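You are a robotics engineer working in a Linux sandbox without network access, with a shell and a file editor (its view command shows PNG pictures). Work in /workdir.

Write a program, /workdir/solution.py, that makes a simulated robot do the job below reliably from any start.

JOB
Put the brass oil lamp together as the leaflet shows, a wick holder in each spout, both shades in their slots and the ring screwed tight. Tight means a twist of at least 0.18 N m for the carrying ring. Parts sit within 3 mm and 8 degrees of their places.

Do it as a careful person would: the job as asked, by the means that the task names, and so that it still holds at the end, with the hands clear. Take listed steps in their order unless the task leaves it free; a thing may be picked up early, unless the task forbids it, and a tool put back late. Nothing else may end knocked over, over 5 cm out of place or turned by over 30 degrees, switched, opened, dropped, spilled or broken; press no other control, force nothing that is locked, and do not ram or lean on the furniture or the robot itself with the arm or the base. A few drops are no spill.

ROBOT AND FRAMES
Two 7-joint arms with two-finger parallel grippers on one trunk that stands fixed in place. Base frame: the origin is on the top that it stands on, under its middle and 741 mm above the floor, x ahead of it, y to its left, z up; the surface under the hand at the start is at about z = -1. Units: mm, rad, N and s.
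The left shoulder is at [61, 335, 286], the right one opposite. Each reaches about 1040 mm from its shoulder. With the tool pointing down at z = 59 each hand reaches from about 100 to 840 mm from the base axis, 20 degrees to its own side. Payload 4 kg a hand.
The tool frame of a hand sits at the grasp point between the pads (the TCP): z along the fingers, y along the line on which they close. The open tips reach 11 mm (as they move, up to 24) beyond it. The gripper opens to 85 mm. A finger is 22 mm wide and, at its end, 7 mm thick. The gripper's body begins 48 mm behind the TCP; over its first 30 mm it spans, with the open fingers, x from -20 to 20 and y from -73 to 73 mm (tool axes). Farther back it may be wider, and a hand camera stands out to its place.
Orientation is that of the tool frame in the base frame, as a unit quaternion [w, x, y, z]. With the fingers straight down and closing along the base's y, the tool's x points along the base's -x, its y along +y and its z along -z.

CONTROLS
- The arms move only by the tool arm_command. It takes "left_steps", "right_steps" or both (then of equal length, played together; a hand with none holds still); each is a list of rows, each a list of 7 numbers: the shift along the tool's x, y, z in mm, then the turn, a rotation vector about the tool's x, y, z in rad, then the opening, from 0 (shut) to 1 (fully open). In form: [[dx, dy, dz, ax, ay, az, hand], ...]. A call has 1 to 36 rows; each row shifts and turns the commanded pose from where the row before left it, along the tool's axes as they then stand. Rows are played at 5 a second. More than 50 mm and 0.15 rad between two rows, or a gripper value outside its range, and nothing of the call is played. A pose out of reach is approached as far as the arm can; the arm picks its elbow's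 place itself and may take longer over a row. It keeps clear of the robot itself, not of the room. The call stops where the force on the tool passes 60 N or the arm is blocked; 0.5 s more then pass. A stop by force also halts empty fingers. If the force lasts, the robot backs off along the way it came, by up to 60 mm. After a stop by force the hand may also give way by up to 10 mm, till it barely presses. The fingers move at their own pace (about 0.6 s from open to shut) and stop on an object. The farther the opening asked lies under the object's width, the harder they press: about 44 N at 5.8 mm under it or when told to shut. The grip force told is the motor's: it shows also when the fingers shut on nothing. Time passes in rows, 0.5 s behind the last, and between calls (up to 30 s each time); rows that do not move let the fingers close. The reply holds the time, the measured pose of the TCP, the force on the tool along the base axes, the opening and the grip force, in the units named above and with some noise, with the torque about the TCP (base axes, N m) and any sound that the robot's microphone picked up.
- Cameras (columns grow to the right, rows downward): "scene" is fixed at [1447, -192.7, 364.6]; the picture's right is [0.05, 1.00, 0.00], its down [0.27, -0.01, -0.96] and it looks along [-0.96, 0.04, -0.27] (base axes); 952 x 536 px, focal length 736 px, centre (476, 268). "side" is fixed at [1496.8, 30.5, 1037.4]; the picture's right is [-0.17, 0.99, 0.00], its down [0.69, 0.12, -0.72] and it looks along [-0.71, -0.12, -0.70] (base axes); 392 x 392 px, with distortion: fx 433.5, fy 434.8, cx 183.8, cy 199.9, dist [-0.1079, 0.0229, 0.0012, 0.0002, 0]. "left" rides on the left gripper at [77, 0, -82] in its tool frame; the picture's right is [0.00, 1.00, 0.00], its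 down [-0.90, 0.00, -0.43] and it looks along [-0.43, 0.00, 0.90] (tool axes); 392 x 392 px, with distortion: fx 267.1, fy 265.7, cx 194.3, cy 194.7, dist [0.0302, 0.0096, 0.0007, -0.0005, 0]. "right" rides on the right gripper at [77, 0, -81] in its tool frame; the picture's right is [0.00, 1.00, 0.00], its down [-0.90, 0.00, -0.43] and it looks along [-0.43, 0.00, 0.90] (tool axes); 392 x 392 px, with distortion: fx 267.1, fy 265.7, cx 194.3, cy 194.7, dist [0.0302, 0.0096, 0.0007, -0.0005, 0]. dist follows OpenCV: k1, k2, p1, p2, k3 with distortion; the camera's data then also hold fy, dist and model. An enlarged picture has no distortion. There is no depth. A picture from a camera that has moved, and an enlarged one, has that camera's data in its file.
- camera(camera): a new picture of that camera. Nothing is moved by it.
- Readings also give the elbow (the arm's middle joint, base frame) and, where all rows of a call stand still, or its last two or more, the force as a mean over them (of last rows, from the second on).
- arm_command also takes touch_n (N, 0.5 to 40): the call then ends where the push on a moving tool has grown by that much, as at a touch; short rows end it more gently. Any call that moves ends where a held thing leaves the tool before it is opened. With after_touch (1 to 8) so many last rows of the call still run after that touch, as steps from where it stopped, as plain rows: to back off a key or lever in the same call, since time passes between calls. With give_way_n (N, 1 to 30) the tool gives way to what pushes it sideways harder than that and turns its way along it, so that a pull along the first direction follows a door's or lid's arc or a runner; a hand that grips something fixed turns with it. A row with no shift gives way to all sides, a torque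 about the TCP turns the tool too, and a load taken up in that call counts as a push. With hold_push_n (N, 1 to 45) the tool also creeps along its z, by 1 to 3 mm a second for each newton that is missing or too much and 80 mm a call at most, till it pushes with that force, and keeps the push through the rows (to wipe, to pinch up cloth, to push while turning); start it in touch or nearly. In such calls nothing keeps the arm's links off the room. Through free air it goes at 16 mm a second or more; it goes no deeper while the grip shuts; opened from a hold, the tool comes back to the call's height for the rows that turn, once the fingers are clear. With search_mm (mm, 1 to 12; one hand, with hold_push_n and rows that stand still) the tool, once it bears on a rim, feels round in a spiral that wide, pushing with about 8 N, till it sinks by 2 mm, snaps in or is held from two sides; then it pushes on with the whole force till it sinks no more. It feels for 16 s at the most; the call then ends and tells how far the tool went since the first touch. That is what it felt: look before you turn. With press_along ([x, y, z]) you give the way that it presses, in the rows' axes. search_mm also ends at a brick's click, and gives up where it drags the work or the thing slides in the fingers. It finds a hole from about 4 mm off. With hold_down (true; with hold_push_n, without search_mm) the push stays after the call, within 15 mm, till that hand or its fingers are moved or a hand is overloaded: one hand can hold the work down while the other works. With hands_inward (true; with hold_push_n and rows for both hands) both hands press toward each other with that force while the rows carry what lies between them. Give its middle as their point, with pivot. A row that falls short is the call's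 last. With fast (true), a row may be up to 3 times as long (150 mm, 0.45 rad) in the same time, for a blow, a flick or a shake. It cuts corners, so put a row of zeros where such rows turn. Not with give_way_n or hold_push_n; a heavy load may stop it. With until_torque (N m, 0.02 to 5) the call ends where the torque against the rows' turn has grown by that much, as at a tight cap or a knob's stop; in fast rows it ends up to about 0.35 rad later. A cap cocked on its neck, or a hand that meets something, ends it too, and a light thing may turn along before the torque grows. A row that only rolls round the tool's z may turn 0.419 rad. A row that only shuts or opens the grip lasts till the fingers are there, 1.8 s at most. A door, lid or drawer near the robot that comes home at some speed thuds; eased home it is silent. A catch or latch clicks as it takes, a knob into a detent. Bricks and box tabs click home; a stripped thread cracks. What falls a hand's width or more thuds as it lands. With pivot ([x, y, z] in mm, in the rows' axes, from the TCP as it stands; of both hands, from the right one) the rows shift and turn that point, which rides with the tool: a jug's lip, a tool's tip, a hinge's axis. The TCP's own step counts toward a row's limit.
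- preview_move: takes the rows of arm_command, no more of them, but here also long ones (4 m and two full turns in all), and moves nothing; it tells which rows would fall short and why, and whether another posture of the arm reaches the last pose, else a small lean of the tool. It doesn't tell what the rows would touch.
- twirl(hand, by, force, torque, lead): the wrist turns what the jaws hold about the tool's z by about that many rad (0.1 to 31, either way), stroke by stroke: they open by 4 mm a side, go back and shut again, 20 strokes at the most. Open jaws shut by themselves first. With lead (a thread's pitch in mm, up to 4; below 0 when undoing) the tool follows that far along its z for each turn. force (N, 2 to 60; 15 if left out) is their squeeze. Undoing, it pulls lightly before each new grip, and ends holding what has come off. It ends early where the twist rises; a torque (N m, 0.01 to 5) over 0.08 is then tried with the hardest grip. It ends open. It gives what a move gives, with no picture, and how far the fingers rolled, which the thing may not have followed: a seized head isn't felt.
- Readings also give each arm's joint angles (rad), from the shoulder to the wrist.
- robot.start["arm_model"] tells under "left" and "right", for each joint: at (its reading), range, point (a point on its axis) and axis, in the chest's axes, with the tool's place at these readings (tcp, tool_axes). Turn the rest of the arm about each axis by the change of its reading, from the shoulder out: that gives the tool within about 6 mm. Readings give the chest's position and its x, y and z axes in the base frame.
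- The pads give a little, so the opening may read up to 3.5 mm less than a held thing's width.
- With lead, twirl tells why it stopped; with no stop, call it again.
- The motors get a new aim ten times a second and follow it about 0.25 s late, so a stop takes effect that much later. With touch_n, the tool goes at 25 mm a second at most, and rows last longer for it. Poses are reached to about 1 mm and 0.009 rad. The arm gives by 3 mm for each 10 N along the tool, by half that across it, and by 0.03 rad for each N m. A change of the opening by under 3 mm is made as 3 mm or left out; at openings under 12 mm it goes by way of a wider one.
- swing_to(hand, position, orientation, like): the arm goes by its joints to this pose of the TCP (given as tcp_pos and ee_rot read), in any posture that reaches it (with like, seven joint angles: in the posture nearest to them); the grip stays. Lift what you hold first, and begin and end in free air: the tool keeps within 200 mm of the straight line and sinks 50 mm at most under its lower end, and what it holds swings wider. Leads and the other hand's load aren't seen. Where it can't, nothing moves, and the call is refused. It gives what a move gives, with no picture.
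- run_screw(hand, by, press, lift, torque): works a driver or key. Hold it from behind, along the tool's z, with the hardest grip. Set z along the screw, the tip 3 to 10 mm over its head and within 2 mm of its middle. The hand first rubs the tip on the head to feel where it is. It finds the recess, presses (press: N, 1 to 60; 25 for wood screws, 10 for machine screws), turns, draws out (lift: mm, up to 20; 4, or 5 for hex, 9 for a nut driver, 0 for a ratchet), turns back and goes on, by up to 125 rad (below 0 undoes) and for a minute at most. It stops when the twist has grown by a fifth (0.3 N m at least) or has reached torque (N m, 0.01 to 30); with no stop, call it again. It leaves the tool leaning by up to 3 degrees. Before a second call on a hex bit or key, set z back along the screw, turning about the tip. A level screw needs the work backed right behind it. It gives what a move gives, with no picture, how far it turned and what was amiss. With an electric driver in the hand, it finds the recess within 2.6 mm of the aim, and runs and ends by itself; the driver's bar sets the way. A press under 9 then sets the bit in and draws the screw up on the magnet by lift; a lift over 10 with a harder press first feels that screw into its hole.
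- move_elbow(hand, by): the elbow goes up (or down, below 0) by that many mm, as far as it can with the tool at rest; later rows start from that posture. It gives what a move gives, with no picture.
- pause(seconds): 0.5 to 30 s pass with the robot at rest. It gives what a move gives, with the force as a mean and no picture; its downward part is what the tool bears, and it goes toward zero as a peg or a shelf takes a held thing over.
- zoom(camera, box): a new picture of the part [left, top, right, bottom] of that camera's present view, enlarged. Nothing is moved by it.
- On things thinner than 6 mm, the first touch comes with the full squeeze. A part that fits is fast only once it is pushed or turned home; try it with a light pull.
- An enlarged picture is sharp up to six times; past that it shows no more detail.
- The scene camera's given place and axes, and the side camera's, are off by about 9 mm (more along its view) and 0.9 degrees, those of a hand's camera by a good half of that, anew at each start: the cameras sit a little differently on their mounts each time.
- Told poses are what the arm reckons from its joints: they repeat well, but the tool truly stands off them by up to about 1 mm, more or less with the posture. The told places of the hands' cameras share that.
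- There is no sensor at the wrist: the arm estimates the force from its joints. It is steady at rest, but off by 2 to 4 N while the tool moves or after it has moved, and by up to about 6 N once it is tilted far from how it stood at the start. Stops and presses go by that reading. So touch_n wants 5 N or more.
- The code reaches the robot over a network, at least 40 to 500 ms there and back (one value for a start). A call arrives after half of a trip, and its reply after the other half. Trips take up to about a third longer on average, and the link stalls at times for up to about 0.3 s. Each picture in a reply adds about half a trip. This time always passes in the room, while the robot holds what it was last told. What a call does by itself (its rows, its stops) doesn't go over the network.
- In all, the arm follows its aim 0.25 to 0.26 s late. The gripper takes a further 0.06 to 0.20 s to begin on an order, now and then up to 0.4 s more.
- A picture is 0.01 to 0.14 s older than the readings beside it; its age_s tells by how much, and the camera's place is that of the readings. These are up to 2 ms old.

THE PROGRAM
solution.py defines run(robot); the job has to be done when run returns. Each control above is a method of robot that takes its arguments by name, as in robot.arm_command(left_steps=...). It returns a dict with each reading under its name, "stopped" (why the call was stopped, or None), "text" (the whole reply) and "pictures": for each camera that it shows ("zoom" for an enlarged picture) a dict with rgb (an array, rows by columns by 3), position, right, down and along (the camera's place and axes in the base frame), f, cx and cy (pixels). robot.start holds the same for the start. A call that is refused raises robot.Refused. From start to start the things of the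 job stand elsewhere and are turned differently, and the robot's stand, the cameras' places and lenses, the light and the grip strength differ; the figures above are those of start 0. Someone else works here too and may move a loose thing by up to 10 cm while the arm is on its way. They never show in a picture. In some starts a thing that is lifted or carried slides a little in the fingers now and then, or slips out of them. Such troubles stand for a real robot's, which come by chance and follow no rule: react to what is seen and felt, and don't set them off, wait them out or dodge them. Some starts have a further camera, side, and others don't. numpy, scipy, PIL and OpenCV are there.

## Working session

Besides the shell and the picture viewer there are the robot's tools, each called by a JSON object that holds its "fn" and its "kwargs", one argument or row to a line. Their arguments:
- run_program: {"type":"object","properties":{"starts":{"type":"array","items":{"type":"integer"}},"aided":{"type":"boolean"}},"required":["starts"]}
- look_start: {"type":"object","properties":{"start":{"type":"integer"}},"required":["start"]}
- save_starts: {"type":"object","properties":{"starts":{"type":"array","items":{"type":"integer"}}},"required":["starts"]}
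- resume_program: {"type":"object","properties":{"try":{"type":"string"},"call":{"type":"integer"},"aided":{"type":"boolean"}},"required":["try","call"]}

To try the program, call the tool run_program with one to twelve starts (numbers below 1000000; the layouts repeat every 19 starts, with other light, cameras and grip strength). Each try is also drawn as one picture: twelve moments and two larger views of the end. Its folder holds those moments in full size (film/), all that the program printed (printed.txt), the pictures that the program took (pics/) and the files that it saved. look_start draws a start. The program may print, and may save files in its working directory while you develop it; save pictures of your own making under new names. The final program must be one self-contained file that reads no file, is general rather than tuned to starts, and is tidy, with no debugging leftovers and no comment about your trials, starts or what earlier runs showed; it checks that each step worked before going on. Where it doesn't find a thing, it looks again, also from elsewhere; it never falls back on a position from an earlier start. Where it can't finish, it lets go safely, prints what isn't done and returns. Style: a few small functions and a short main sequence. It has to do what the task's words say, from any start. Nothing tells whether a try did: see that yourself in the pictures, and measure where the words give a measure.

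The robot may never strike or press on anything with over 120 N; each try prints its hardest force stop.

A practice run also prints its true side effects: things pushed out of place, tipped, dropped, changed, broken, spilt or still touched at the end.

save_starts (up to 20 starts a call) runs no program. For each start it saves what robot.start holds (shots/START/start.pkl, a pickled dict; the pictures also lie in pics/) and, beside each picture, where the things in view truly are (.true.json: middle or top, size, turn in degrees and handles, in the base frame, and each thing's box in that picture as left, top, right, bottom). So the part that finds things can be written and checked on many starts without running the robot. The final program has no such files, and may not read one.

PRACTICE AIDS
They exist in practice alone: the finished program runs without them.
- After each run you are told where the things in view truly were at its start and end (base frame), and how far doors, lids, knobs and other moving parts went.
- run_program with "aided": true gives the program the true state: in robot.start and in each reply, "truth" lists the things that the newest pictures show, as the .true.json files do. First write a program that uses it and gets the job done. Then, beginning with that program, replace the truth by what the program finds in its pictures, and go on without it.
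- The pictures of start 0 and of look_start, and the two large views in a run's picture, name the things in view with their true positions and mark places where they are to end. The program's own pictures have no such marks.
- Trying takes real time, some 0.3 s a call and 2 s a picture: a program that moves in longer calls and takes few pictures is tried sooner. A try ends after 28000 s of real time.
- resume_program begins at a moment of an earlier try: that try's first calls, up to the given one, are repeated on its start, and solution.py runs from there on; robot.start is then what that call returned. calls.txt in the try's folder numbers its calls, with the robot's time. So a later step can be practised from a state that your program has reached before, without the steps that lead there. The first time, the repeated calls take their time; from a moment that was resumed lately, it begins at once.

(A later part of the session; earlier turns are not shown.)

```bash
cd /workdir && ls && wc -l src/*.py && cat src/1_shapes.py
```

```text
at.py
col.py
ctx.sh
det.py
dev.py
ed.py
el.py
ev.sh
gain.py
geo.py
hm.py
ih.py
inject.py
last.py
lg.sh
lib0.py
lv.py
mk.sh
mkinj.py
mock.py
mont.py
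off.py
ov1.py
ov2.py
pics
pl.py
plan.py
refine.py
runs
sb.py
seg.sh
shots
solution.py
src
start0
sv.py
t_prev.py
t_ring.py
t_survey.py
tk.py
tr.py
versions
vw.py
  302 src/1_shapes.py
  362 src/2_vision.py
  219 src/3_hand.py
  374 src/4_bench.py
  534 src/5_job.py
 1791 total
"""Assembles the brass oil lamp in the leaflet's order.

Lengths are in mm, angles in degrees, poses are 4 x 4 matrices in the base frame.
"""
import collections
import contextlib
import itertools
import operator
from dataclasses import dataclass, replace
from functools import cached_property
from types import SimpleNamespace

import cv2
import numpy as np
from scipy import ndimage
from scipy.spatial import ConvexHull, cKDTree
from scipy.spatial.transform import Rotation

UP = np.array([0.0, 0.0, 1.0])
RANDOM = np.random.default_rng(0)
inv = np.linalg.inv
norm = np.linalg.norm
first = operator.itemgetter(0)


class Setback(Exception):
    """A step did not work and has to be tried anew."""


# ---------------------------------------------------------------- poses

def pose(place=(0, 0, 0), turn=np.eye(3)):
    """One pose, or a stack of them."""
    place = np.asarray(place, float)
    T = np.zeros(np.broadcast_shapes(place.shape[:-1], turn.shape[:-2]) + (4, 4))
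    T[..., :3, :3], T[..., :3, 3], T[..., 3, 3] = turn, place, 1
    return T


def turned(axes, angles):
    return pose(turn=Rotation.from_euler(axes, angles, degrees=True).as_matrix())


def shifted(T, by):
    return pose(by) @ T


def apply(T, points):
    return np.asarray(points, float) @ T[:3, :3].T + T[:3, 3]


def wrapped(angle):
    return (angle + 180) % 360 - 180


def angle_between(A, B):
    return np.degrees(Rotation.from_matrix(A[:3, :3].T @ B[:3, :3]).magnitude())


def yaw_of(T):
    return np.degrees(np.arctan2(T[1, 0], T[0, 0]))


def lean_of(T):
    return np.degrees(np.arccos(np.clip(T[2, 2], -1, 1)))


# ---------------------------------------------------------------- shapes

def circle(radius, z, corners=40):
    a = np.arange(corners) * 2 * np.pi / corners
    return np.stack([radius * np.cos(a), radius * np.sin(a), np.full(corners, z)], 1)


def lathe(*profile):
    """Points of a turned piece, from (radius, height) pairs."""
    return np.vstack([circle(radius, z) for radius, z in profile])


def oblong(length, width, z):
    return np.array([[-1, -1, 0], [1, -1, 0], [1, 1, 0], [-1, 1, 0]]) * [length / 2, width / 2, 0] + z * UP


def box(xs, ys, zs):
    return np.array(list(itertools.product(xs, ys, zs)), float)


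def plate(thickness, *half_outline):
    return np.vstack([box((-x, x), (-thickness / 2, thickness / 2), [z]) for x, z in half_outline])


def hoop(radius, wire, height, links=18):
    """A ring of round wire in the xz plane, as links whose thinner ends lie inside their neighbours."""
    link = np.vstack([apply(turned("y", 360 * along / links), circle(size * wire, 0, 16) + [radius, 0, 0])
                      for along, size in ((-0.9, 0.5), (-0.5, 1), (0.5, 1), (0.9, 0.5))])
    return [apply(turned("y", 360 * i / links), link) + height * UP for i in range(links)]


class Shape:
    """A solid made of convex pieces; rims are sharp edges, anticlockwise as seen from outside."""

    def __init__(self, pieces, rims=()):
        self.pieces, self.rims = list(pieces), list(rims)
        self.faces = [np.unique(ConvexHull(p).equations.round(6), axis=0) for p in self.pieces]
        self.corners = np.vstack(self.pieces)
        self.bounds = np.r_[np.c_[self.corners.min(0), self.corners.max(0)].ravel(), 0][None]
        self._skins = {}
        self.middle = self.skin(5)[:, 2].mean() * UP
        self.radius = norm(self.corners - self.middle, axis=1).max()

    def skin(self, spacing):
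        """Points spread over the surface."""
        if spacing not in self._skins:
            facets = np.vstack([p[ConvexHull(p).simplices] for p in self.pieces])
            areas = norm(np.cross(facets[:, 1] - facets[:, 0], facets[:, 2] - facets[:, 0]), axis=1)
            facets = np.repeat(facets, np.ceil(3 * areas / spacing ** 2).astype(int), 0)
            points = np.einsum("nk,nkd->nd", RANDOM.dirichlet([1, 1, 1], len(facets)), facets)
            points = np.vstack([self.corners, points])
            self._skins[spacing] = points[np.unique(points // spacing, axis=0, return_index=True)[1]]
        return self._skins[spacing]

    def hides(self, T, points, eye):
        """Which of the points the shape, standing at T, hides from the eye."""
        points, eye = apply(inv(T), points), apply(inv(T), eye)
        rays = (eye - points) / norm(eye - points, axis=1, keepdims=True)
        hidden = np.zeros(len(points), bool)
        for piece, faces in zip(self.pieces, self.faces):
            centre = piece.mean(0)
            near = norm(np.cross(centre - points, rays), axis=1) < norm(piece - centre, axis=1).max() + 1
            slope = rays[near] @ faces[:, :3].T + 1e-12
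            reach = -(points[near] @ faces[:, :3].T + faces[:, 3] + 0.03) / slope
            enter, leave = np.where(slope < 0, reach, 0).max(1), np.where(slope > 0, reach, np.inf).min(1)
            hidden[near] |= np.minimum(leave, norm(eye - points[near], axis=1)) > enter
        return hidden


# ---------------------------------------------------------------- the lamp

@dataclass(eq=False)
class Grip:
    """A way to hold a part: where, how wide, at which tilt best and how deep; with a roll, by its two ends."""
    height: float
    width: float
    tilt: float
    heading: float = 0
    roll: float = 0
    bite: float = 15
    least_bite: float = 3
    tip_gap: float = 0.7
    cost: float = 0


@dataclass(eq=False)
class Kind:
    """A sort of part; it may rest at any of its leans, and looks the same again after `period` degrees."""
    name: str
    shape: Shape
    grips: list
    leans: tuple = (0,)
    period: int = 15
    count: int = 1

    def twins(self, T):
        """The poses that look the same; those of a round part on its side begin with a level one."""
        level = np.degrees(np.arctan2(-T[2, 0], T[2, 1])) if self.period < 90 and lean_of(T) > 20 else 0
        return T @ turned("z", level + np.arange(0, 360, self.period)[:, None])

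    def resting(self, lean, table):
        """The poses in which the part can rest above the origin at this lean."""
        yaws = np.arange(0, 360 if lean % 180 else self.period, 5 if self.shape.radius > 50 else 15)
        return turned("z", yaws[:, None]) @ Part(self, turned("x", lean)).set_on(table).pose


@dataclass(eq=False)
class Part:
    """A part and where it is; `examined` tells that it was seen there from several sides."""
    kind: Kind
    pose: np.ndarray
    examined: bool = False

    @property
    def middle(self):
        return apply(self.pose, self.kind.shape.middle)

    @property
    def solid(self):
        return self.kind.shape, self.pose

    def is_upright(self):
        return lean_of(self.pose) < 20

    def is_on_edge(self):
        return self.kind is BEAM_ON_EDGE or self.kind is SHADE and not self.is_upright() and abs(self.pose[2, 1]) < 0.5

    def moved_to(self, place):
        return Part(self.kind, shifted(self.pose, place - self.middle))

    def plain(self):
        """The same part, told as upright where it looks the same as an upright one."""
        kind = BEAM_ON_EDGE if self.kind is BEAM and abs(self.pose[2, 1]) > 0.7 else self.kind
        if kind is BEAM_ON_EDGE or kind in (BALL, BEAM, SPOOL, COLLAR) and lean_of(self.pose) > 160:
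            return Part(kind, turned("z", yaw_of(self.pose))).moved_to(self.middle)
        return self

    def set_on(self, table):
        """The part at the height at which it rests; an upright shade stands in its rack."""
        ground = table + SHADE_RACK_FLOOR * (self.kind is SHADE and self.is_upright())
        bottom = apply(self.pose, self.kind.shape.corners)[:, 2].min()
        return Part(self.kind, shifted(self.pose, (ground - bottom) * UP))

    def settled(self, table):
        """The same, unless the part lies on top of something."""
        return self.set_on(table) if abs(self.set_on(table).pose - self.pose).max() < 5 else self


@dataclass(eq=False)
class Seat:
    """Where a part belongs on the part that carries it.

    It slides down by `depth` to get there, has nothing to catch on in the last `leeway` of that,
    and is let go `release` above its place (below 0: when it touches).
    """
    kind: Kind
    carrier: Kind
    place: np.ndarray
    depth: float
    leeway: float = 6
    release: float = -2


ROD_TOP, ROD_SHOULDER, BORE, SPOUT_TOP, SHADE_RACK_FLOOR = 210, 192, 6.05, 30, 6
WOOD_HEIGHT, LEAFLET_HEIGHT = 16, 270
SPOUTS = box((-43.8, 43.8), (-43.8, 43.8), [0])
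SLOTS = box((-72, 72), [0], [0])

PIN = lathe((3, ROD_SHOULDER), (3, 208.2), (2, ROD_TOP))
BAR_TOP = oblong(9.7, 5.7, ROD_SHOULDER - 0.7)
BAR = np.vstack([oblong(8.4, 4.4, ROD_SHOULDER), BAR_TOP, oblong(9.7, 5.7, 22)])
ROD = Shape([BAR, PIN], [BAR_TOP, circle(2, ROD_TOP)])
FOOT = Kind("foot", Shape(
    [lathe((66.5, 0), (66.5, 4), (55, 9), (40, 15), (22, 20), (20, 22)), BAR, PIN],
    [circle(20, 22)]), [], period=180)
VASE = Kind("vase", Shape(
    [lathe((17, 0), (17, 4), (12, 8)), lathe((10.5, 35), (14, 39), (14, 42)),
     lathe((12, 8), (15.5, 11), (18.3, 15), (19.7, 19), (19.7, 23), (18.2, 27), (15, 31), (10.5, 36))],
    [circle(14, 42), circle(BORE, 42), circle(17, 0)[::-1], circle(BORE, 0)[::-1]]),
    [Grip(21, 39.4, 57)], (0, 82, 108, 180))
BALL = Kind("ball", Shape(
    [lathe((11, 0), (14.5, 3), (16, 6.5), (16.4, 10), (16, 13.5), (14.5, 17), (11, 20))],
    [circle(BORE, 20)]), [Grip(10, 32, 55)])
FONT = Kind("font", Shape(
    [lathe((18, 0), (26, 7), (27.8, 14), (27.8, 21), (27, 28), (24, 36))]
    + [lathe((4, 4), (9.4, 11), (9.4, SPOUT_TOP)) + spout for spout in SPOUTS]
    + [apply(turned("yz", [96, a]), lathe((5, 24), (5, 56))) + 15.5 * UP for a in range(45, 360, 90)],
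    [circle(24, 36), oblong(10.6, 6.6, 36)] + [circle(r, SPOUT_TOP) + spout for spout in SPOUTS for r in (6.4, 9.4)]),
    [Grip(18, 55.5, 35, heading, bite=11) for heading in (0, 90)], period=180)
FONT_HOLE = Shape([box((-5.3, 5.3), (-3.3, 3.3), (35.98, 36))])
COTTON = Shape([lathe((3.1, 26), (3.1, 34), (2, 37))])
SPOUT_RIM = lathe((11, 5), (11, 8), (11, 10.5))
WICK = Kind("wick holder", Shape(
    [lathe((2.6, 0), (3.8, 2), (3.8, 12)), lathe((7.3, 12), (7.3, 23), (5, 26)), *COTTON.pieces],
    [circle(5, 26)]),
    [Grip(20, 14.8, 10, bite=6, least_bite=1), Grip(20, 14.8, 10, bite=3, least_bite=1, tip_gap=3.8, cost=6)]
    + [Grip(18.5, 37, 0, 0, roll, 6, cost=20) for roll in (-90, 90)], (0, 90), count=4)
COVER = Kind("font cover", Shape(
    [lathe((24.4, 0), (24.4, 8), (18.8, 11.5), (11, 14))],
    [circle(BORE, 14), circle(24.4, 8)]), [Grip(7, 48.8, 25)])
BEAM = Kind("shade arm", Shape(
    [box((-90, 90), (-8, 8), (0, 12))],
    [oblong(180, 16, 12), oblong(10.6, 6.6, 12)] + [oblong(15.5, 4.3, 12) + slot for slot in SLOTS]),
    [Grip(15, 16, 25)], period=180)
BEAM_ON_EDGE = Kind(BEAM.name, Shape([box((-90, 90), (-6, 6), (0, 16))], [oblong(180, 12, 16)]),
                    [Grip(16, 12, 0, bite=5)], period=180)
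SPOOL = Kind("spool", Shape(
    [lathe((14, 0), (13.5, 4), (9, 7)), lathe((9, 7), (10, 20), (9, 33)), lathe((9, 33), (13.5, 36), (14, 40))],
    [circle(14, 40), circle(BORE, 40), circle(14, 0)[::-1], circle(BORE, 0)[::-1]]), [Grip(38, 28, 20)], (0, 90))
COLLAR = Kind("collar", Shape(
    [lathe((13.7, 0), (15.7, 2), (15.7, 10), (13.7, 12))],
    [circle(BORE, 12)]), [Grip(9, 31.5, 15)])
RING = Kind("carrying ring", Shape(
    [lathe((10.8, 0), (10.8, 12.8), (7, 17.5))] + hoop(16.1, 3.3, 33.3),
    [circle(10.8, 0)[::-1]]), [Grip(49, 6.6, 0, bite=20), Grip(33, 39, -45, 90, cost=5)], (0, 101), period=180)
LEAF = [(11.7, 11), (20.6, 25), (22.7, 50.5), (14, 62.5), (0, 68.5)]
SHADE = Kind("shade", Shape(
    [plate(3, (7, 0), (7, 11)), plate(3, *LEAF)],
    [np.array([[x, -1.5, z], [x, 1.5, z], [u, 1.5, w], [u, -1.5, w]]) * [side, side, 1]
     for (x, z), (u, w) in zip(LEAF[1:3], LEAF[2:]) for side in (-1, 1)]),
    [Grip(50, 3, 0, bite=18, least_bite=10), Grip(48, 45.5, 75, 90, least_bite=1, tip_gap=-1.3, cost=5)]
    + [Grip(34.2, 68.5, 0, 0, roll, 3, least_bite=1, tip_gap=-1.3, cost=8) for roll in (-90, 90)],
    (0, 90, 10), period=180, count=2)


def on_rod(kind, height):
    return Seat(kind, FOOT, height * UP, ROD_TOP - height, np.clip(ROD_SHOULDER - height - 3, 3, 12))


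KINDS = [VASE, BALL, FONT, WICK, COVER, BEAM, SPOOL, COLLAR, RING, SHADE]
STEPS = [on_rod(VASE, 22), on_rod(BALL, 64), on_rod(FONT, 84),
         *[Seat(WICK, FONT, spout + 18 * UP, 12, release=1) for spout in SPOUTS],
         on_rod(COVER, 120), on_rod(BEAM, 134), on_rod(SPOOL, 146), on_rod(COLLAR, 186),
         Seat(RING, FOOT, 198 * UP, 12, 8),
         *[Seat(SHADE, BEAM, slot + UP, 11) for slot in SLOTS]]
```

```bash
cd /workdir && cat src/5_job.py
```

```text
# ---------------------------------------------------------------- moving about

def travel(bench, hand, end):
    room = Room(bench)
    ways = (way for margin in (ROUTE_GAP, 10)
            for way in room.routes(hand, hand.at, end, hand.opening, hand.load, margin))
    way = next((way for way in ways if hand.can_go(*way)), None)
    if not way:
        raise Setback(f"the {hand.side} hand finds no way")
    hand.follow(way)


def ease(bench, hand):
    """Takes the arm a little away from its limits."""
    def clearance(T):
        return room.clearance(hand, T, hand.opening, hand.load)

    room, start = Room(bench), hand.at
    steps = start @ pose(RANDOM.normal(0, 25, (100, 3))) @ turned("y", RANDOM.normal(0, 10, (100, 1)))
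    for T in sorted(steps, key=lambda T: min(hand.strain(T), 20) + abs(angles_of(T)[1]) / 10 - T[2, 3] / 50):
        if min(clearance(T), clearance((start + T) / 2)) >= min(clearance(start), 10) and hand.can_go(T):
            hand.go(T, stride=15)
            break
    hand.raise_elbow()


def rise(bench, hand):
    """Takes the hand up above all things; as far as the arm needs, also more upright and toward its resting place."""
    for _ in range(6):
        start, (heading, tilt) = hand.at, angles_of(hand.at)
        for inward, upright in sorted(itertools.product((0, 0.15, 0.3, 0.6, 1), (0, 0.5, 1)), key=sum):
            x, y, _ = start[:3, 3] + inward * (hand.rest - start)[:3, 3]
            end = shifted(attitude(heading, tilt * (1 - upright)), (x, y, SAFE_HEIGHT - 20))
            if not hand.is_up() and hand.strain(end) < np.inf:
                with contextlib.suppress(Setback):
                    travel(bench, hand, end)
        if hand.is_up():
            return
        ease(bench, hand)
    raise Setback(f"the {hand.side} hand is boxed in")


def park(bench, hand):
    if not hand.is_parked():
        rise(bench, hand)
        if not hand.swing(hand.rest):
            travel(bench, hand, hand.rest)


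def wake(hand):
    """Brings a hand to its resting place and calibrates its camera."""
    for inward in (0, 40, 80):
        top = shifted(hand.at, (-inward, 0, SAFE_HEIGHT - hand.at[2, 3]))
        if hand.can_go(top) and hand.go(top):
            break
    if not hand.swing(hand.rest):
        hand.move(hand.rest)
    for spin in (25, -50, 25):
        if hand.calibrate():
            break
        hand.move(hand.at @ turned("z", spin))


def survey(bench, hands, scatter):
    """Looks over the whole table; with scatter, from other places than the last time."""
    for hand, other in (hands, hands[::-1]):
        park(bench, other)
        park(bench, hand)
        hand.opening = FULL_OPENING
        for lookout in LOOKOUTS[hand.side]:
            x, y, heading, tilt = lookout + scatter * RANDOM.uniform(-1, 1, 4) * [50, 100, 30, 5]
            with contextlib.suppress(Setback):
                hand.move(shifted(attitude(heading, tilt), (x, y, SAFE_HEIGHT)))
                bench.look_around(hand)


def feel_table(bench, hands):
    """Measures the table's height by a light touch on a free spot."""
    spots = free_spots(bench, hands, Part(BALL, bench.foot.pose))
    for (other, hand), spot in itertools.product((hands, hands[::-1]), spots):
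        above = shifted(attitude(0, 0), spot + (bench.table + tip_depth(0) + 10) * UP)
        with contextlib.suppress(Setback):
            park(bench, other)
            hand.set_opening(0)
            travel(bench, hand, above)
            hand.go(shifted(above, -20 * UP), stride=1, touch_n=7)
            error = hand.at[2, 3] - tip_depth(0) - bench.table
            hand.move(shifted(above, 60 * UP))
            if abs(error) < 7:
                bench.table += error
                bench.loose = [part.set_on(bench.table) for part in bench.loose]
                bench.move_lamp(pose(error * UP))
                return


def viewpoints(bench, hand, place):
    """Takes the open hand to one spot after another around a place, and yields at each."""
    for spot in circle(130, SAFE_HEIGHT - 20, 7)[[0, 2, 4, 6, 1, 3, 5]] + place * [1, 1, 0]:
        try:
            travel(bench, hand, shifted(attitude(hand.bearing_at(pose(spot)), 15), spot))
        except Setback:
            continue
        hand.set_opening(FULL_OPENING)
        yield


def look_down(bench, hand):
    """Looks at the table around the hand; from more than one side if a part is not to be seen."""
    place = hand.at[:3, 3]
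    rise(bench, hand)
    hand.set_opening(FULL_OPENING)
    for _ in itertools.chain([None], itertools.islice(viewpoints(bench, hand, place), 3)):
        bench.look_around(hand)
        if bench.knows_all():
            break


def examine(bench, hands, kind, place):
    """Looks at a place from several sides to find how a part lies there, which one picture may not tell."""
    above = shifted(attitude(0, 0), place + 300 * UP)
    hand, other = sorted(hands, key=lambda hand: hand.strain(above) + hand.is_parked())
    believed = [part for part in bench.loose if norm(part.middle - place) < 20]
    park(bench, other)
    scenes = []
    for _ in itertools.islice(viewpoints(bench, hand, place), 3):
        picture = hand.picture(place, kind.shape.radius + 45)
        picture.screens += [part.solid for part in bench.loose + bench.lamp if part not in believed]
        scenes.append(Scene(picture, bench.table))
    match, found = locate(kind, scenes, place, [part.pose for part in believed]) if len(scenes) > 1 else (0, None)
    if match > 0.6:
        bench.loose = [part for part in bench.loose if part not in believed]
        bench.loose.append(replace(found.plain().settled(bench.table), examined=True))


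def pose_in_seat(bench, hand, seat):
    """How the seat's part stands, if the camera sees it in its place, give or take its own and its carrier's play."""
    part, axis = bench.fitted[seat], bench.foot.pose
    picture = hand.picture(part.middle, min(part.kind.shape.radius, 70) + 20)
    picture.screens += [other.solid for other in bench.lamp if other is not part]
    seen, whole = (len(outline(picture, *part.solid, screens)[0]) for screens in (picture.screens, []))
    guesses = [axis @ turned("z", play) @ inv(axis) @ part.pose for play in (0, 0, 0, -3, 3, -6, 6)]
    guesses += [part.pose @ turned("x", lean) for lean in (-6, -6, 6, 6) if part.kind is SHADE]
    fit = best_of(Fit(part.kind.shape, guess, [picture], (1.5, 1.5, 1, 2, 2, 3)) for guess in guesses)
    is_there = (seen > max(0.3 * whole, 25) and fit.quality > 0.65
                and lean_of(fit.pose) < 10 and norm(apply(fit.pose - fit.guess, part.kind.shape.middle)) < 5
                and (part.kind is not WICK or picture.cotton_at(fit.pose) > 0.5))
    return fit.pose if is_there else None


def sits(bench, hand, seat):
    """Whether the camera, from where it is, sees the seat's part in its place; a shade has to show its face."""
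    eye = apply(inv(bench.goal(seat)), (hand.at @ hand.mount)[:3, 3])
    return (seat.kind is not SHADE or abs(eye[1]) > 0.2 * norm(eye)) and pose_in_seat(bench, hand, seat) is not None


def inspect(bench, hand, seats):
    """Looks at these seats, if need be from all around, and counts just those as done whose parts are seen there."""
    for seat in seats:
        bench.fitted.setdefault(seat, Part(seat.kind, bench.goal(seat)))
    for _ in itertools.chain([None], viewpoints(bench, hand, bench.foot.middle)):
        seats = [seat for seat in seats if not sits(bench, hand, seat)]
        if not seats:
            break
    for seat in seats:
        del bench.fitted[seat]


# ---------------------------------------------------------------- taking and placing

def way_in(bench, plan):
    """The way to the part, if the arm can play that and all the rest of the plan."""
    hand, hold, opening = plan.hand, plan.hold, plan.hold.width + JAW_PLAY
    taking, leaving = approach(plan.grasp), approach(plan.goal @ hold.tool)
    above = shifted(leaving[2], (plan.seat.depth + 15 if plan.seat else 20) * UP)
    ways = itertools.islice(Room(bench).routes(hand, hand.at, taking[0], opening), 3)
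    way = next((way for way in ways if hand.can_go(*way, *taking[1:])), None)
    carries = itertools.islice(Room(bench, plan.part).routes(hand, taking[0], above, hold.width, hold), 3)
    if way and any(hand.can_go(*way, taking[2], *carry, *leaving[::-1]) for carry in carries):
        return way
    return None


def set_out(bench, hands, options):
    """Brings a hand before the part by the easiest of the plans that works, and gives that plan, if any."""
    options = sorted(options, key=lambda plan: plan.cost)
    for _ in range(min(len(options), 30)):
        plan = options.pop(0)
        hand = plan.hand
        park(bench, hands[hand is hands[0]])
        way = way_in(bench, plan)
        if not way and not hand.is_parked():
            park(bench, hand)
            way = way_in(bench, plan)
        if way:
            bench.failed_grasps.append(plan.grasp)
            hand.opening = plan.hold.width + JAW_PLAY
            hand.follow(way)
            return plan
        options.sort(key=lambda other: other.hand is hand and angle_between(other.grasp, plan.grasp) < 14)
    return None


def is_holding(hand):
    return hand.load is not None and abs(hand.reading("grip_width") - hand.load.width) < min(3, hand.load.width / 2)


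def take(bench, plan):
    """Looks at the part once more, grips it and lifts it."""
    hand, hold, part = plan.hand, plan.hold, plan.part
    picture = hand.picture(part.middle, part.kind.shape.radius + 45)
    bench.study(picture)
    seen = [other for other in bench.spare(part.kind) if norm(other.middle - part.middle) < 15]
    if not seen:
        raise Setback(f"the {part.kind.name} is no longer there")
    match, part = Scene(picture, bench.table).judge(seen[0].settled(bench.table))
    bench.loose.remove(seen[0])
    if match < (0.35 if part.kind is SHADE else 0.55) or angle_between(nearest_twin(part, plan.start), plan.start) > 15:
        raise Setback(f"the {part.kind.name} is not as it was")
    plan.start = nearest_twin(part, plan.start)
    hover, lifted, grasp = approach(plan.grasp)
    hand.move(hover, (hover + lifted) / 2, stride=20)
    if not (hand.can_go(grasp) and hand.go(lifted, grasp, stride=5, touch_n=8)):
        if norm((hand.at - grasp)[:3, 3]) > 3:
            bench.loose.append(part)
            hand.move(hover, stride=15)
            raise Setback(f"the hand did not get to the {part.kind.name}")
        hand.go(shifted(hand.at, 1.5 * UP))
    hand.set_opening(0)
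    hand.load, hold.tool = hold, inv(plan.start) @ hand.at
    if is_holding(hand):
        hand.go(shifted(hand.at, 15 * UP), hover, stride=12)
    elif part.kind is BEAM and 10 < hand.reading("grip_width") < 14:
        bench.loose.append(Part(BEAM_ON_EDGE, plan.start))
    if not is_holding(hand):
        raise Setback(f"the {part.kind.name} is not in the hand")
    bench.failed_grasps.pop()


def let_go(hand):
    """Opens the hand and draws it back."""
    hand.release(JAW_PLAY)
    hover, lifted, _ = approach(hand.at)
    hand.move(lifted, hover, stride=15)


def held_part(hand):
    return Part(hand.load.kind, hand.at @ inv(hand.load.tool))


def look_in_hand(bench, hand):
    """Measures how the part sits in the fingers."""
    if not is_holding(hand):
        raise Setback(f"the {hand.load.kind.name} has slipped out")
    part, axes = held_part(hand), hand.at[:3, :3]
    picture = hand.picture(part.middle, min(part.kind.shape.radius, 55) + 10)
    picture.screens += [other.solid for other in bench.lamp]
    steady = best_of(Fit(*part.solid, [picture], (1.5, 1, 0.7, 0.5, 0.5, 0.5), axes) for _ in range(2))
    slid = best_of(Fit(*part.solid, [picture], (4, 1, 4, 2, 6, 2), axes) for _ in range(5))
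    fit = slid if slid.quality > steady.quality + (0.15 if part.kind is SHADE else 0.06) else steady
    if fit.quality > 0.55:
        hand.load.tool = inv(nearest_twin(Part(part.kind, fit.pose), part.pose)) @ hand.at


def peeking_pose(bench, hand, seat, goal):
    """A tool pose near the seat from which the camera sees the held part and, past it, where it has to go in."""
    room, hold, grip = Room(bench), hand.load, fingers(hand.load.width)
    above = shifted(goal, (seat.depth + 15) * UP) @ hold.tool
    heights = (0, ROD_SHOULDER - ROD_TOP) if seat.carrier is FOOT else (0,)
    mouth = goal[:3, 3] + np.vstack([circle(10, seat.depth + height, 12) for height in heights])
    rated = []
    for back, side, up in itertools.product(range(0, 70, 12), (0, -15, 15, -30, 30), (0, 20, 40)):
        T = shifted(above, apply(turned("z", angles_of(above)[0]), (-back, side, up)))
        part, eye = Part(hold.kind, T @ inv(hold.tool)), (T @ hand.mount)[:3, 3]
        hidden = np.any([shape.hides(at, mouth, eye) for shape, at in (part.solid, (grip, T))], axis=0)
        poor_sight = 300 * hidden.mean() + 5 * room.obstruction(eye, part)
        rated.append((poor_sight + norm([back, side, up]) + hand.strain(T), T))
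    clear = (T for _, T in sorted(rated, key=first) if room.clearance(hand, T, hold.width, hold) > 5)
    return next(clear, above)


def look_at_seat(bench, hand, seat):
    """Measures where the part that carries the seat stands now."""
    carrier = bench.carrier(seat)
    picture = hand.picture(apply(bench.goal(seat), (seat.depth - 8) * UP), 25 if seat.carrier is FOOT else 45)
    picture.screens += [part.solid for part in [held_part(hand)] + bench.lamp if part is not carrier]
    if seat.carrier is FOOT:
        turn_known = any(part.kind is BEAM for part in bench.lamp)
        yaws, play = ((0, 0, 0, -3, 3), 2) if turn_known else ((0, 0, *range(0, 180, 15)), 6)
        fit = best_of(Fit(ROD, carrier.pose @ turned("z", yaw), [picture], (2, 2, 0.3, 0.2, 0.2, play)) for yaw in yaws)
    else:
        fit = best_of(Fit(*carrier.solid, [picture], (2, 2, 0.3, 0.3, 0.3, 4)) for _ in range(5))
    if fit.quality < 0.5:
        raise Setback("the lamp is not where it was")
    found = nearest_twin(Part(carrier.kind, fit.pose), carrier.pose)
    mouth, ahead = apply(found, seat.place + seat.depth * UP), found[:2, 0]
    if seat.carrier is FOOT and bench.fitted and angle_between(found, carrier.pose) < 8:
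        ahead = ahead + carrier.pose[:2, 0]  # the bar is too small for one look to tell its turn well
    found = turned("z", np.degrees(np.arctan2(ahead[1], ahead[0])))
    found[:3, 3] = [*(mouth - apply(found, seat.place))[:2], carrier.pose[2, 3]]
    beyond_play = angle_between(found, carrier.pose) > 7
    bench.move_lamp(found @ inv(carrier.pose) if beyond_play else pose((found - carrier.pose)[:3, 3]))
    carrier.pose = found


def line_up(bench, hand, seat, like):
    """Brings the held part just above its seat, and gives the pose that it is to end in."""
    goal = nearest_twin(Part(seat.kind, bench.goal(seat)), like)
    travel(bench, hand, peeking_pose(bench, hand, seat, goal))
    look_in_hand(bench, hand)
    look_at_seat(bench, hand, seat)
    goal = nearest_twin(Part(seat.kind, bench.goal(seat)), held_part(hand).pose)
    hand.settle(shifted(goal, (seat.depth + 6) * UP) @ hand.load.tool)
    return goal


def lower(hand, height, stride):
    """Lowers the held part straight to a height; tells whether it got there without a touch."""
    drop = held_part(hand).pose[2, 3] - height
    return drop < 0.5 or hand.go(shifted(hand.at, -drop * UP), stride=stride, touch_n=7)


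def slide_home(hand, seat, goal, spiral):
    """Lowers the part onto its seat, feeling for the way where it catches; tells whether it got there."""
    bottom = goal[2, 3]
    stages = [(bottom + max(seat.depth - 22, 7), 2), (bottom + 7, 5), (bottom + seat.release, 1.5)]
    for _ in range(4):
        all(lower(hand, height, stride) for height, stride in stages)
        caught_at = held_part(hand).pose[2, 3]
        if caught_at < bottom + seat.leeway or not is_holding(hand):
            break
        hand.stay(2, search_mm=spiral, hold_push_n=10, press_along=(-hand.at[2, :3]).tolist())
        if held_part(hand).pose[2, 3] > caught_at - 1.5:
            break
    return is_holding(hand) and held_part(hand).pose[2, 3] < bottom + seat.leeway


def straighten(bench, hand, seat, grasp):
    """Pinches a shade that leans in its slot, so that it stands upright."""
    hover, lifted, _ = approach(grasp)
    for _ in range(3):
        found = pose_in_seat(bench, hand, seat)
        if found is None or lean_of(found) < 3:
            break
        hand.set_opening(28)
        hand.move(lifted, grasp, stride=10, touch_n=8)
        hand.set_opening(0)
        hand.go(shifted(hand.at, -3 * UP), stride=1, touch_n=6)
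        hand.set_opening(28)
        hand.move(lifted, hover, stride=15)


def put_down(bench, hand, goal):
    """Stands the held part on the table."""
    travel(bench, hand, shifted(goal, 20 * UP) @ hand.load.tool)
    look_in_hand(bench, hand)
    hand.move(shifted(goal, 8 * UP) @ hand.load.tool, stride=10)
    lower(hand, goal[2, 3] - 3, 1.5)
    bench.loose.append(Part(hand.load.kind, goal))
    let_go(hand)


def tip_over(bench, hand, goal):
    """Leans a part that stood on its edge so far on the table that it falls flat as the fingers draw back."""
    travel(bench, hand, shifted(goal, 20 * UP) @ hand.load.tool)
    lower(hand, goal[2, 3] - 3, 1.5)
    hand.release(4)
    hand.move(hand.at @ pose((0, 0, -70)), stride=6)
    look_down(bench, hand)


def unload(bench, hand):
    """Frees the hand, leaving what it still holds on the table."""
    if is_holding(hand):
        kind, spots = hand.load.kind, free_spots(bench, [hand], held_part(hand))
        for lean, spot in itertools.product(kind.leans[:2], spots):
            goals = [twin for T in resting_poses(bench, kind, turned("x", lean), spot)
                     for twin in kind.twins(T)[:24 if lean else 1]]
            for _, goal in stations(Room(bench), hand, hand.load, goals) if is_holding(hand) else []:
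                if is_holding(hand):
                    with contextlib.suppress(Setback):
                        put_down(bench, hand, goal)
    if hand.load and not is_holding(hand):
        hand.release(JAW_PLAY)


# ---------------------------------------------------------------- the ring

TIGHT = 0.27


def release_twist(hand):
    """Opens the hand, and gives the twist that it had on the ring until then."""
    hand.stay(2)
    twisting = hand.reading("moment")[2]
    hand.opening = 55
    hand.stay(6)
    return twisting - hand.reading("moment")[2]


def screw_tight(hand):
    """Turns the ring, which sits on the thread, by half turns; tells whether the twist shows that it is tight."""
    axis = hand.at[:3, 3] - 2 * UP
    for stroke in range(24):
        before = hand.at
        if hand.roll(hand.twist_at(before) + 95, hold_push_n=6 if stroke < 12 else 20, until_torque=0.33):
            axis[:2] = (before + hand.at)[:2, 3] / 2
        else:
            hand.roll(10)
        if release_twist(hand) > TIGHT:
            return True
        if hand.twist_at(hand.at) < -70:
            hand.roll(-180)
        hand.go(shifted(attitude(angles_of(hand.at)[0], 0), axis))
        hand.set_opening(0)
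        if not is_holding(hand):
            break
    return False


# ---------------------------------------------------------------- the job

def fit_part(bench, plan):
    """Brings the held part to its seat and makes sure that it sits there."""
    hand, seat = plan.hand, plan.seat
    for spiral in (2, 3.5, 5):
        goal = line_up(bench, hand, seat, plan.goal)
        if slide_home(hand, seat, goal, spiral) or not is_holding(hand):
            break
        hand.move(shifted(hand.at, (goal[2, 3] + seat.depth + 15 - held_part(hand).pose[2, 3]) * UP), stride=10)
    else:
        raise Setback(f"the {seat.kind.name} does not go home")
    tight = seat.kind is RING and is_holding(hand) and screw_tight(hand)
    bench.fitted[seat] = Part(seat.kind, pose(goal[:3, 3], held_part(hand).pose[:3, :3]) if tight else goal)
    by_faces, grasp = hand.load.width == SHADE.grips[0].width, hand.at
    let_go(hand)
    if by_faces:
        straighten(bench, hand, seat, grasp)
    if seat.kind is not RING:
        inspect(bench, hand, [seat])
    elif not tight:
        del bench.fitted[seat]
    if seat not in bench.fitted:
        raise Setback(f"the {seat.kind.name} does not sit in its place")


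def advance(bench, hands, seat):
    """Fits a part to the seat if one can be brought there; else moves one, or its neighbour, to a better place."""
    for part in bench.spare(seat.kind):
        if not part.examined and (part.kind is SHADE or part.kind is not RING and not part.is_upright()):
            examine(bench, hands, part.kind, part.middle)
    tries = (set_out(bench, hands, [plan for plan in options if plan.cost < limit])
             for limit, lists in zip((30, np.inf), itertools.tee(choices(bench, hands, seat))) for options in lists)
    plan = next(filter(None, tries), None)
    if not plan:
        raise Setback(f"the {seat.kind.name} cannot be taken where it is")
    take(bench, plan)
    if plan.seat:
        fit_part(bench, plan)
    elif Part(plan.part.kind, plan.goal).is_on_edge():
        tip_over(bench, plan.hand, plan.goal)
    else:
        put_down(bench, plan.hand, plan.goal)
    plan.hand.raise_elbow()


def recover(bench, hands):
    """Frees the hand that was at work, takes it up and looks how things stand now."""
    for hand in hands:
        with contextlib.suppress(Setback):
            unload(bench, hand)
        with contextlib.suppress(Setback):
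            rise(bench, hand)
            if not hand.load and not hand.is_parked():
                look_down(bench, hand)


def work_on(bench, hands, seat, afresh):
    """One attempt at a step, or a new look over the table; then a check of what may have fallen off the lamp."""
    if any(hand.load for hand in hands):
        raise Setback("a hand is not free")
    doubtful = []
    while bench.puzzles and not bench.spare(seat.kind):
        place = bench.puzzles.pop()
        if all(norm(place - other) > 30 for other in bench.puzzles + [part.middle for part in bench.loose]):
            examine(bench, hands, seat.kind, place)
    if afresh or not bench.spare(seat.kind):
        survey(bench, hands, scatter=1)
        doubtful = [seat] if bench.missing(seat.kind) and seat.kind is not RING else []
    else:
        advance(bench, hands, seat)
    if not bench.open_seats or any(hand.heard_fall for hand in hands):
        hands[0].heard_fall = hands[1].heard_fall = False
        doubtful += [seat for seat in bench.fitted if seat.carrier is not FOOT]
    inspect(bench, min(hands, key=Hand.is_parked), doubtful)


def prepare(bench, hands):
    """Calibrates the cameras, finds the parts and measures the table."""
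    for hand in hands:
        wake(hand)
    for scatter in (0, 1, 1):
        if not bench.knows_all():
            survey(bench, hands, scatter)
    if not bench.foot:
        raise Setback("the lamp's foot is nowhere to be seen")
    feel_table(bench, hands)


def assemble(bench, hands):
    """Works on the first step that is not done, until all are or one has failed too often."""
    attempts = collections.Counter()
    while bench.open_seats and attempts[bench.open_seats[0]] < 20:
        seat = bench.open_seats[0]
        attempts[seat] += 1
        try:
            work_on(bench, hands, seat, afresh=attempts[seat] % 4 == 0)
        except Setback as setback:
            print(f"Setback: {setback}.")
            recover(bench, hands)


def run(robot):
    hands, bench = [Hand(robot, "left"), Hand(robot, "right")], Bench()
    try:
        prepare(bench, hands)
        assemble(bench, hands)
        for hand in hands:
            park(bench, hand)
    except Setback as setback:
        print(f"Stopped: {setback}.")
    undone = ", ".join(seat.kind.name for seat in bench.open_seats)
    print(f"Not fitted: {undone}." if undone else "The lamp is put together.")
```

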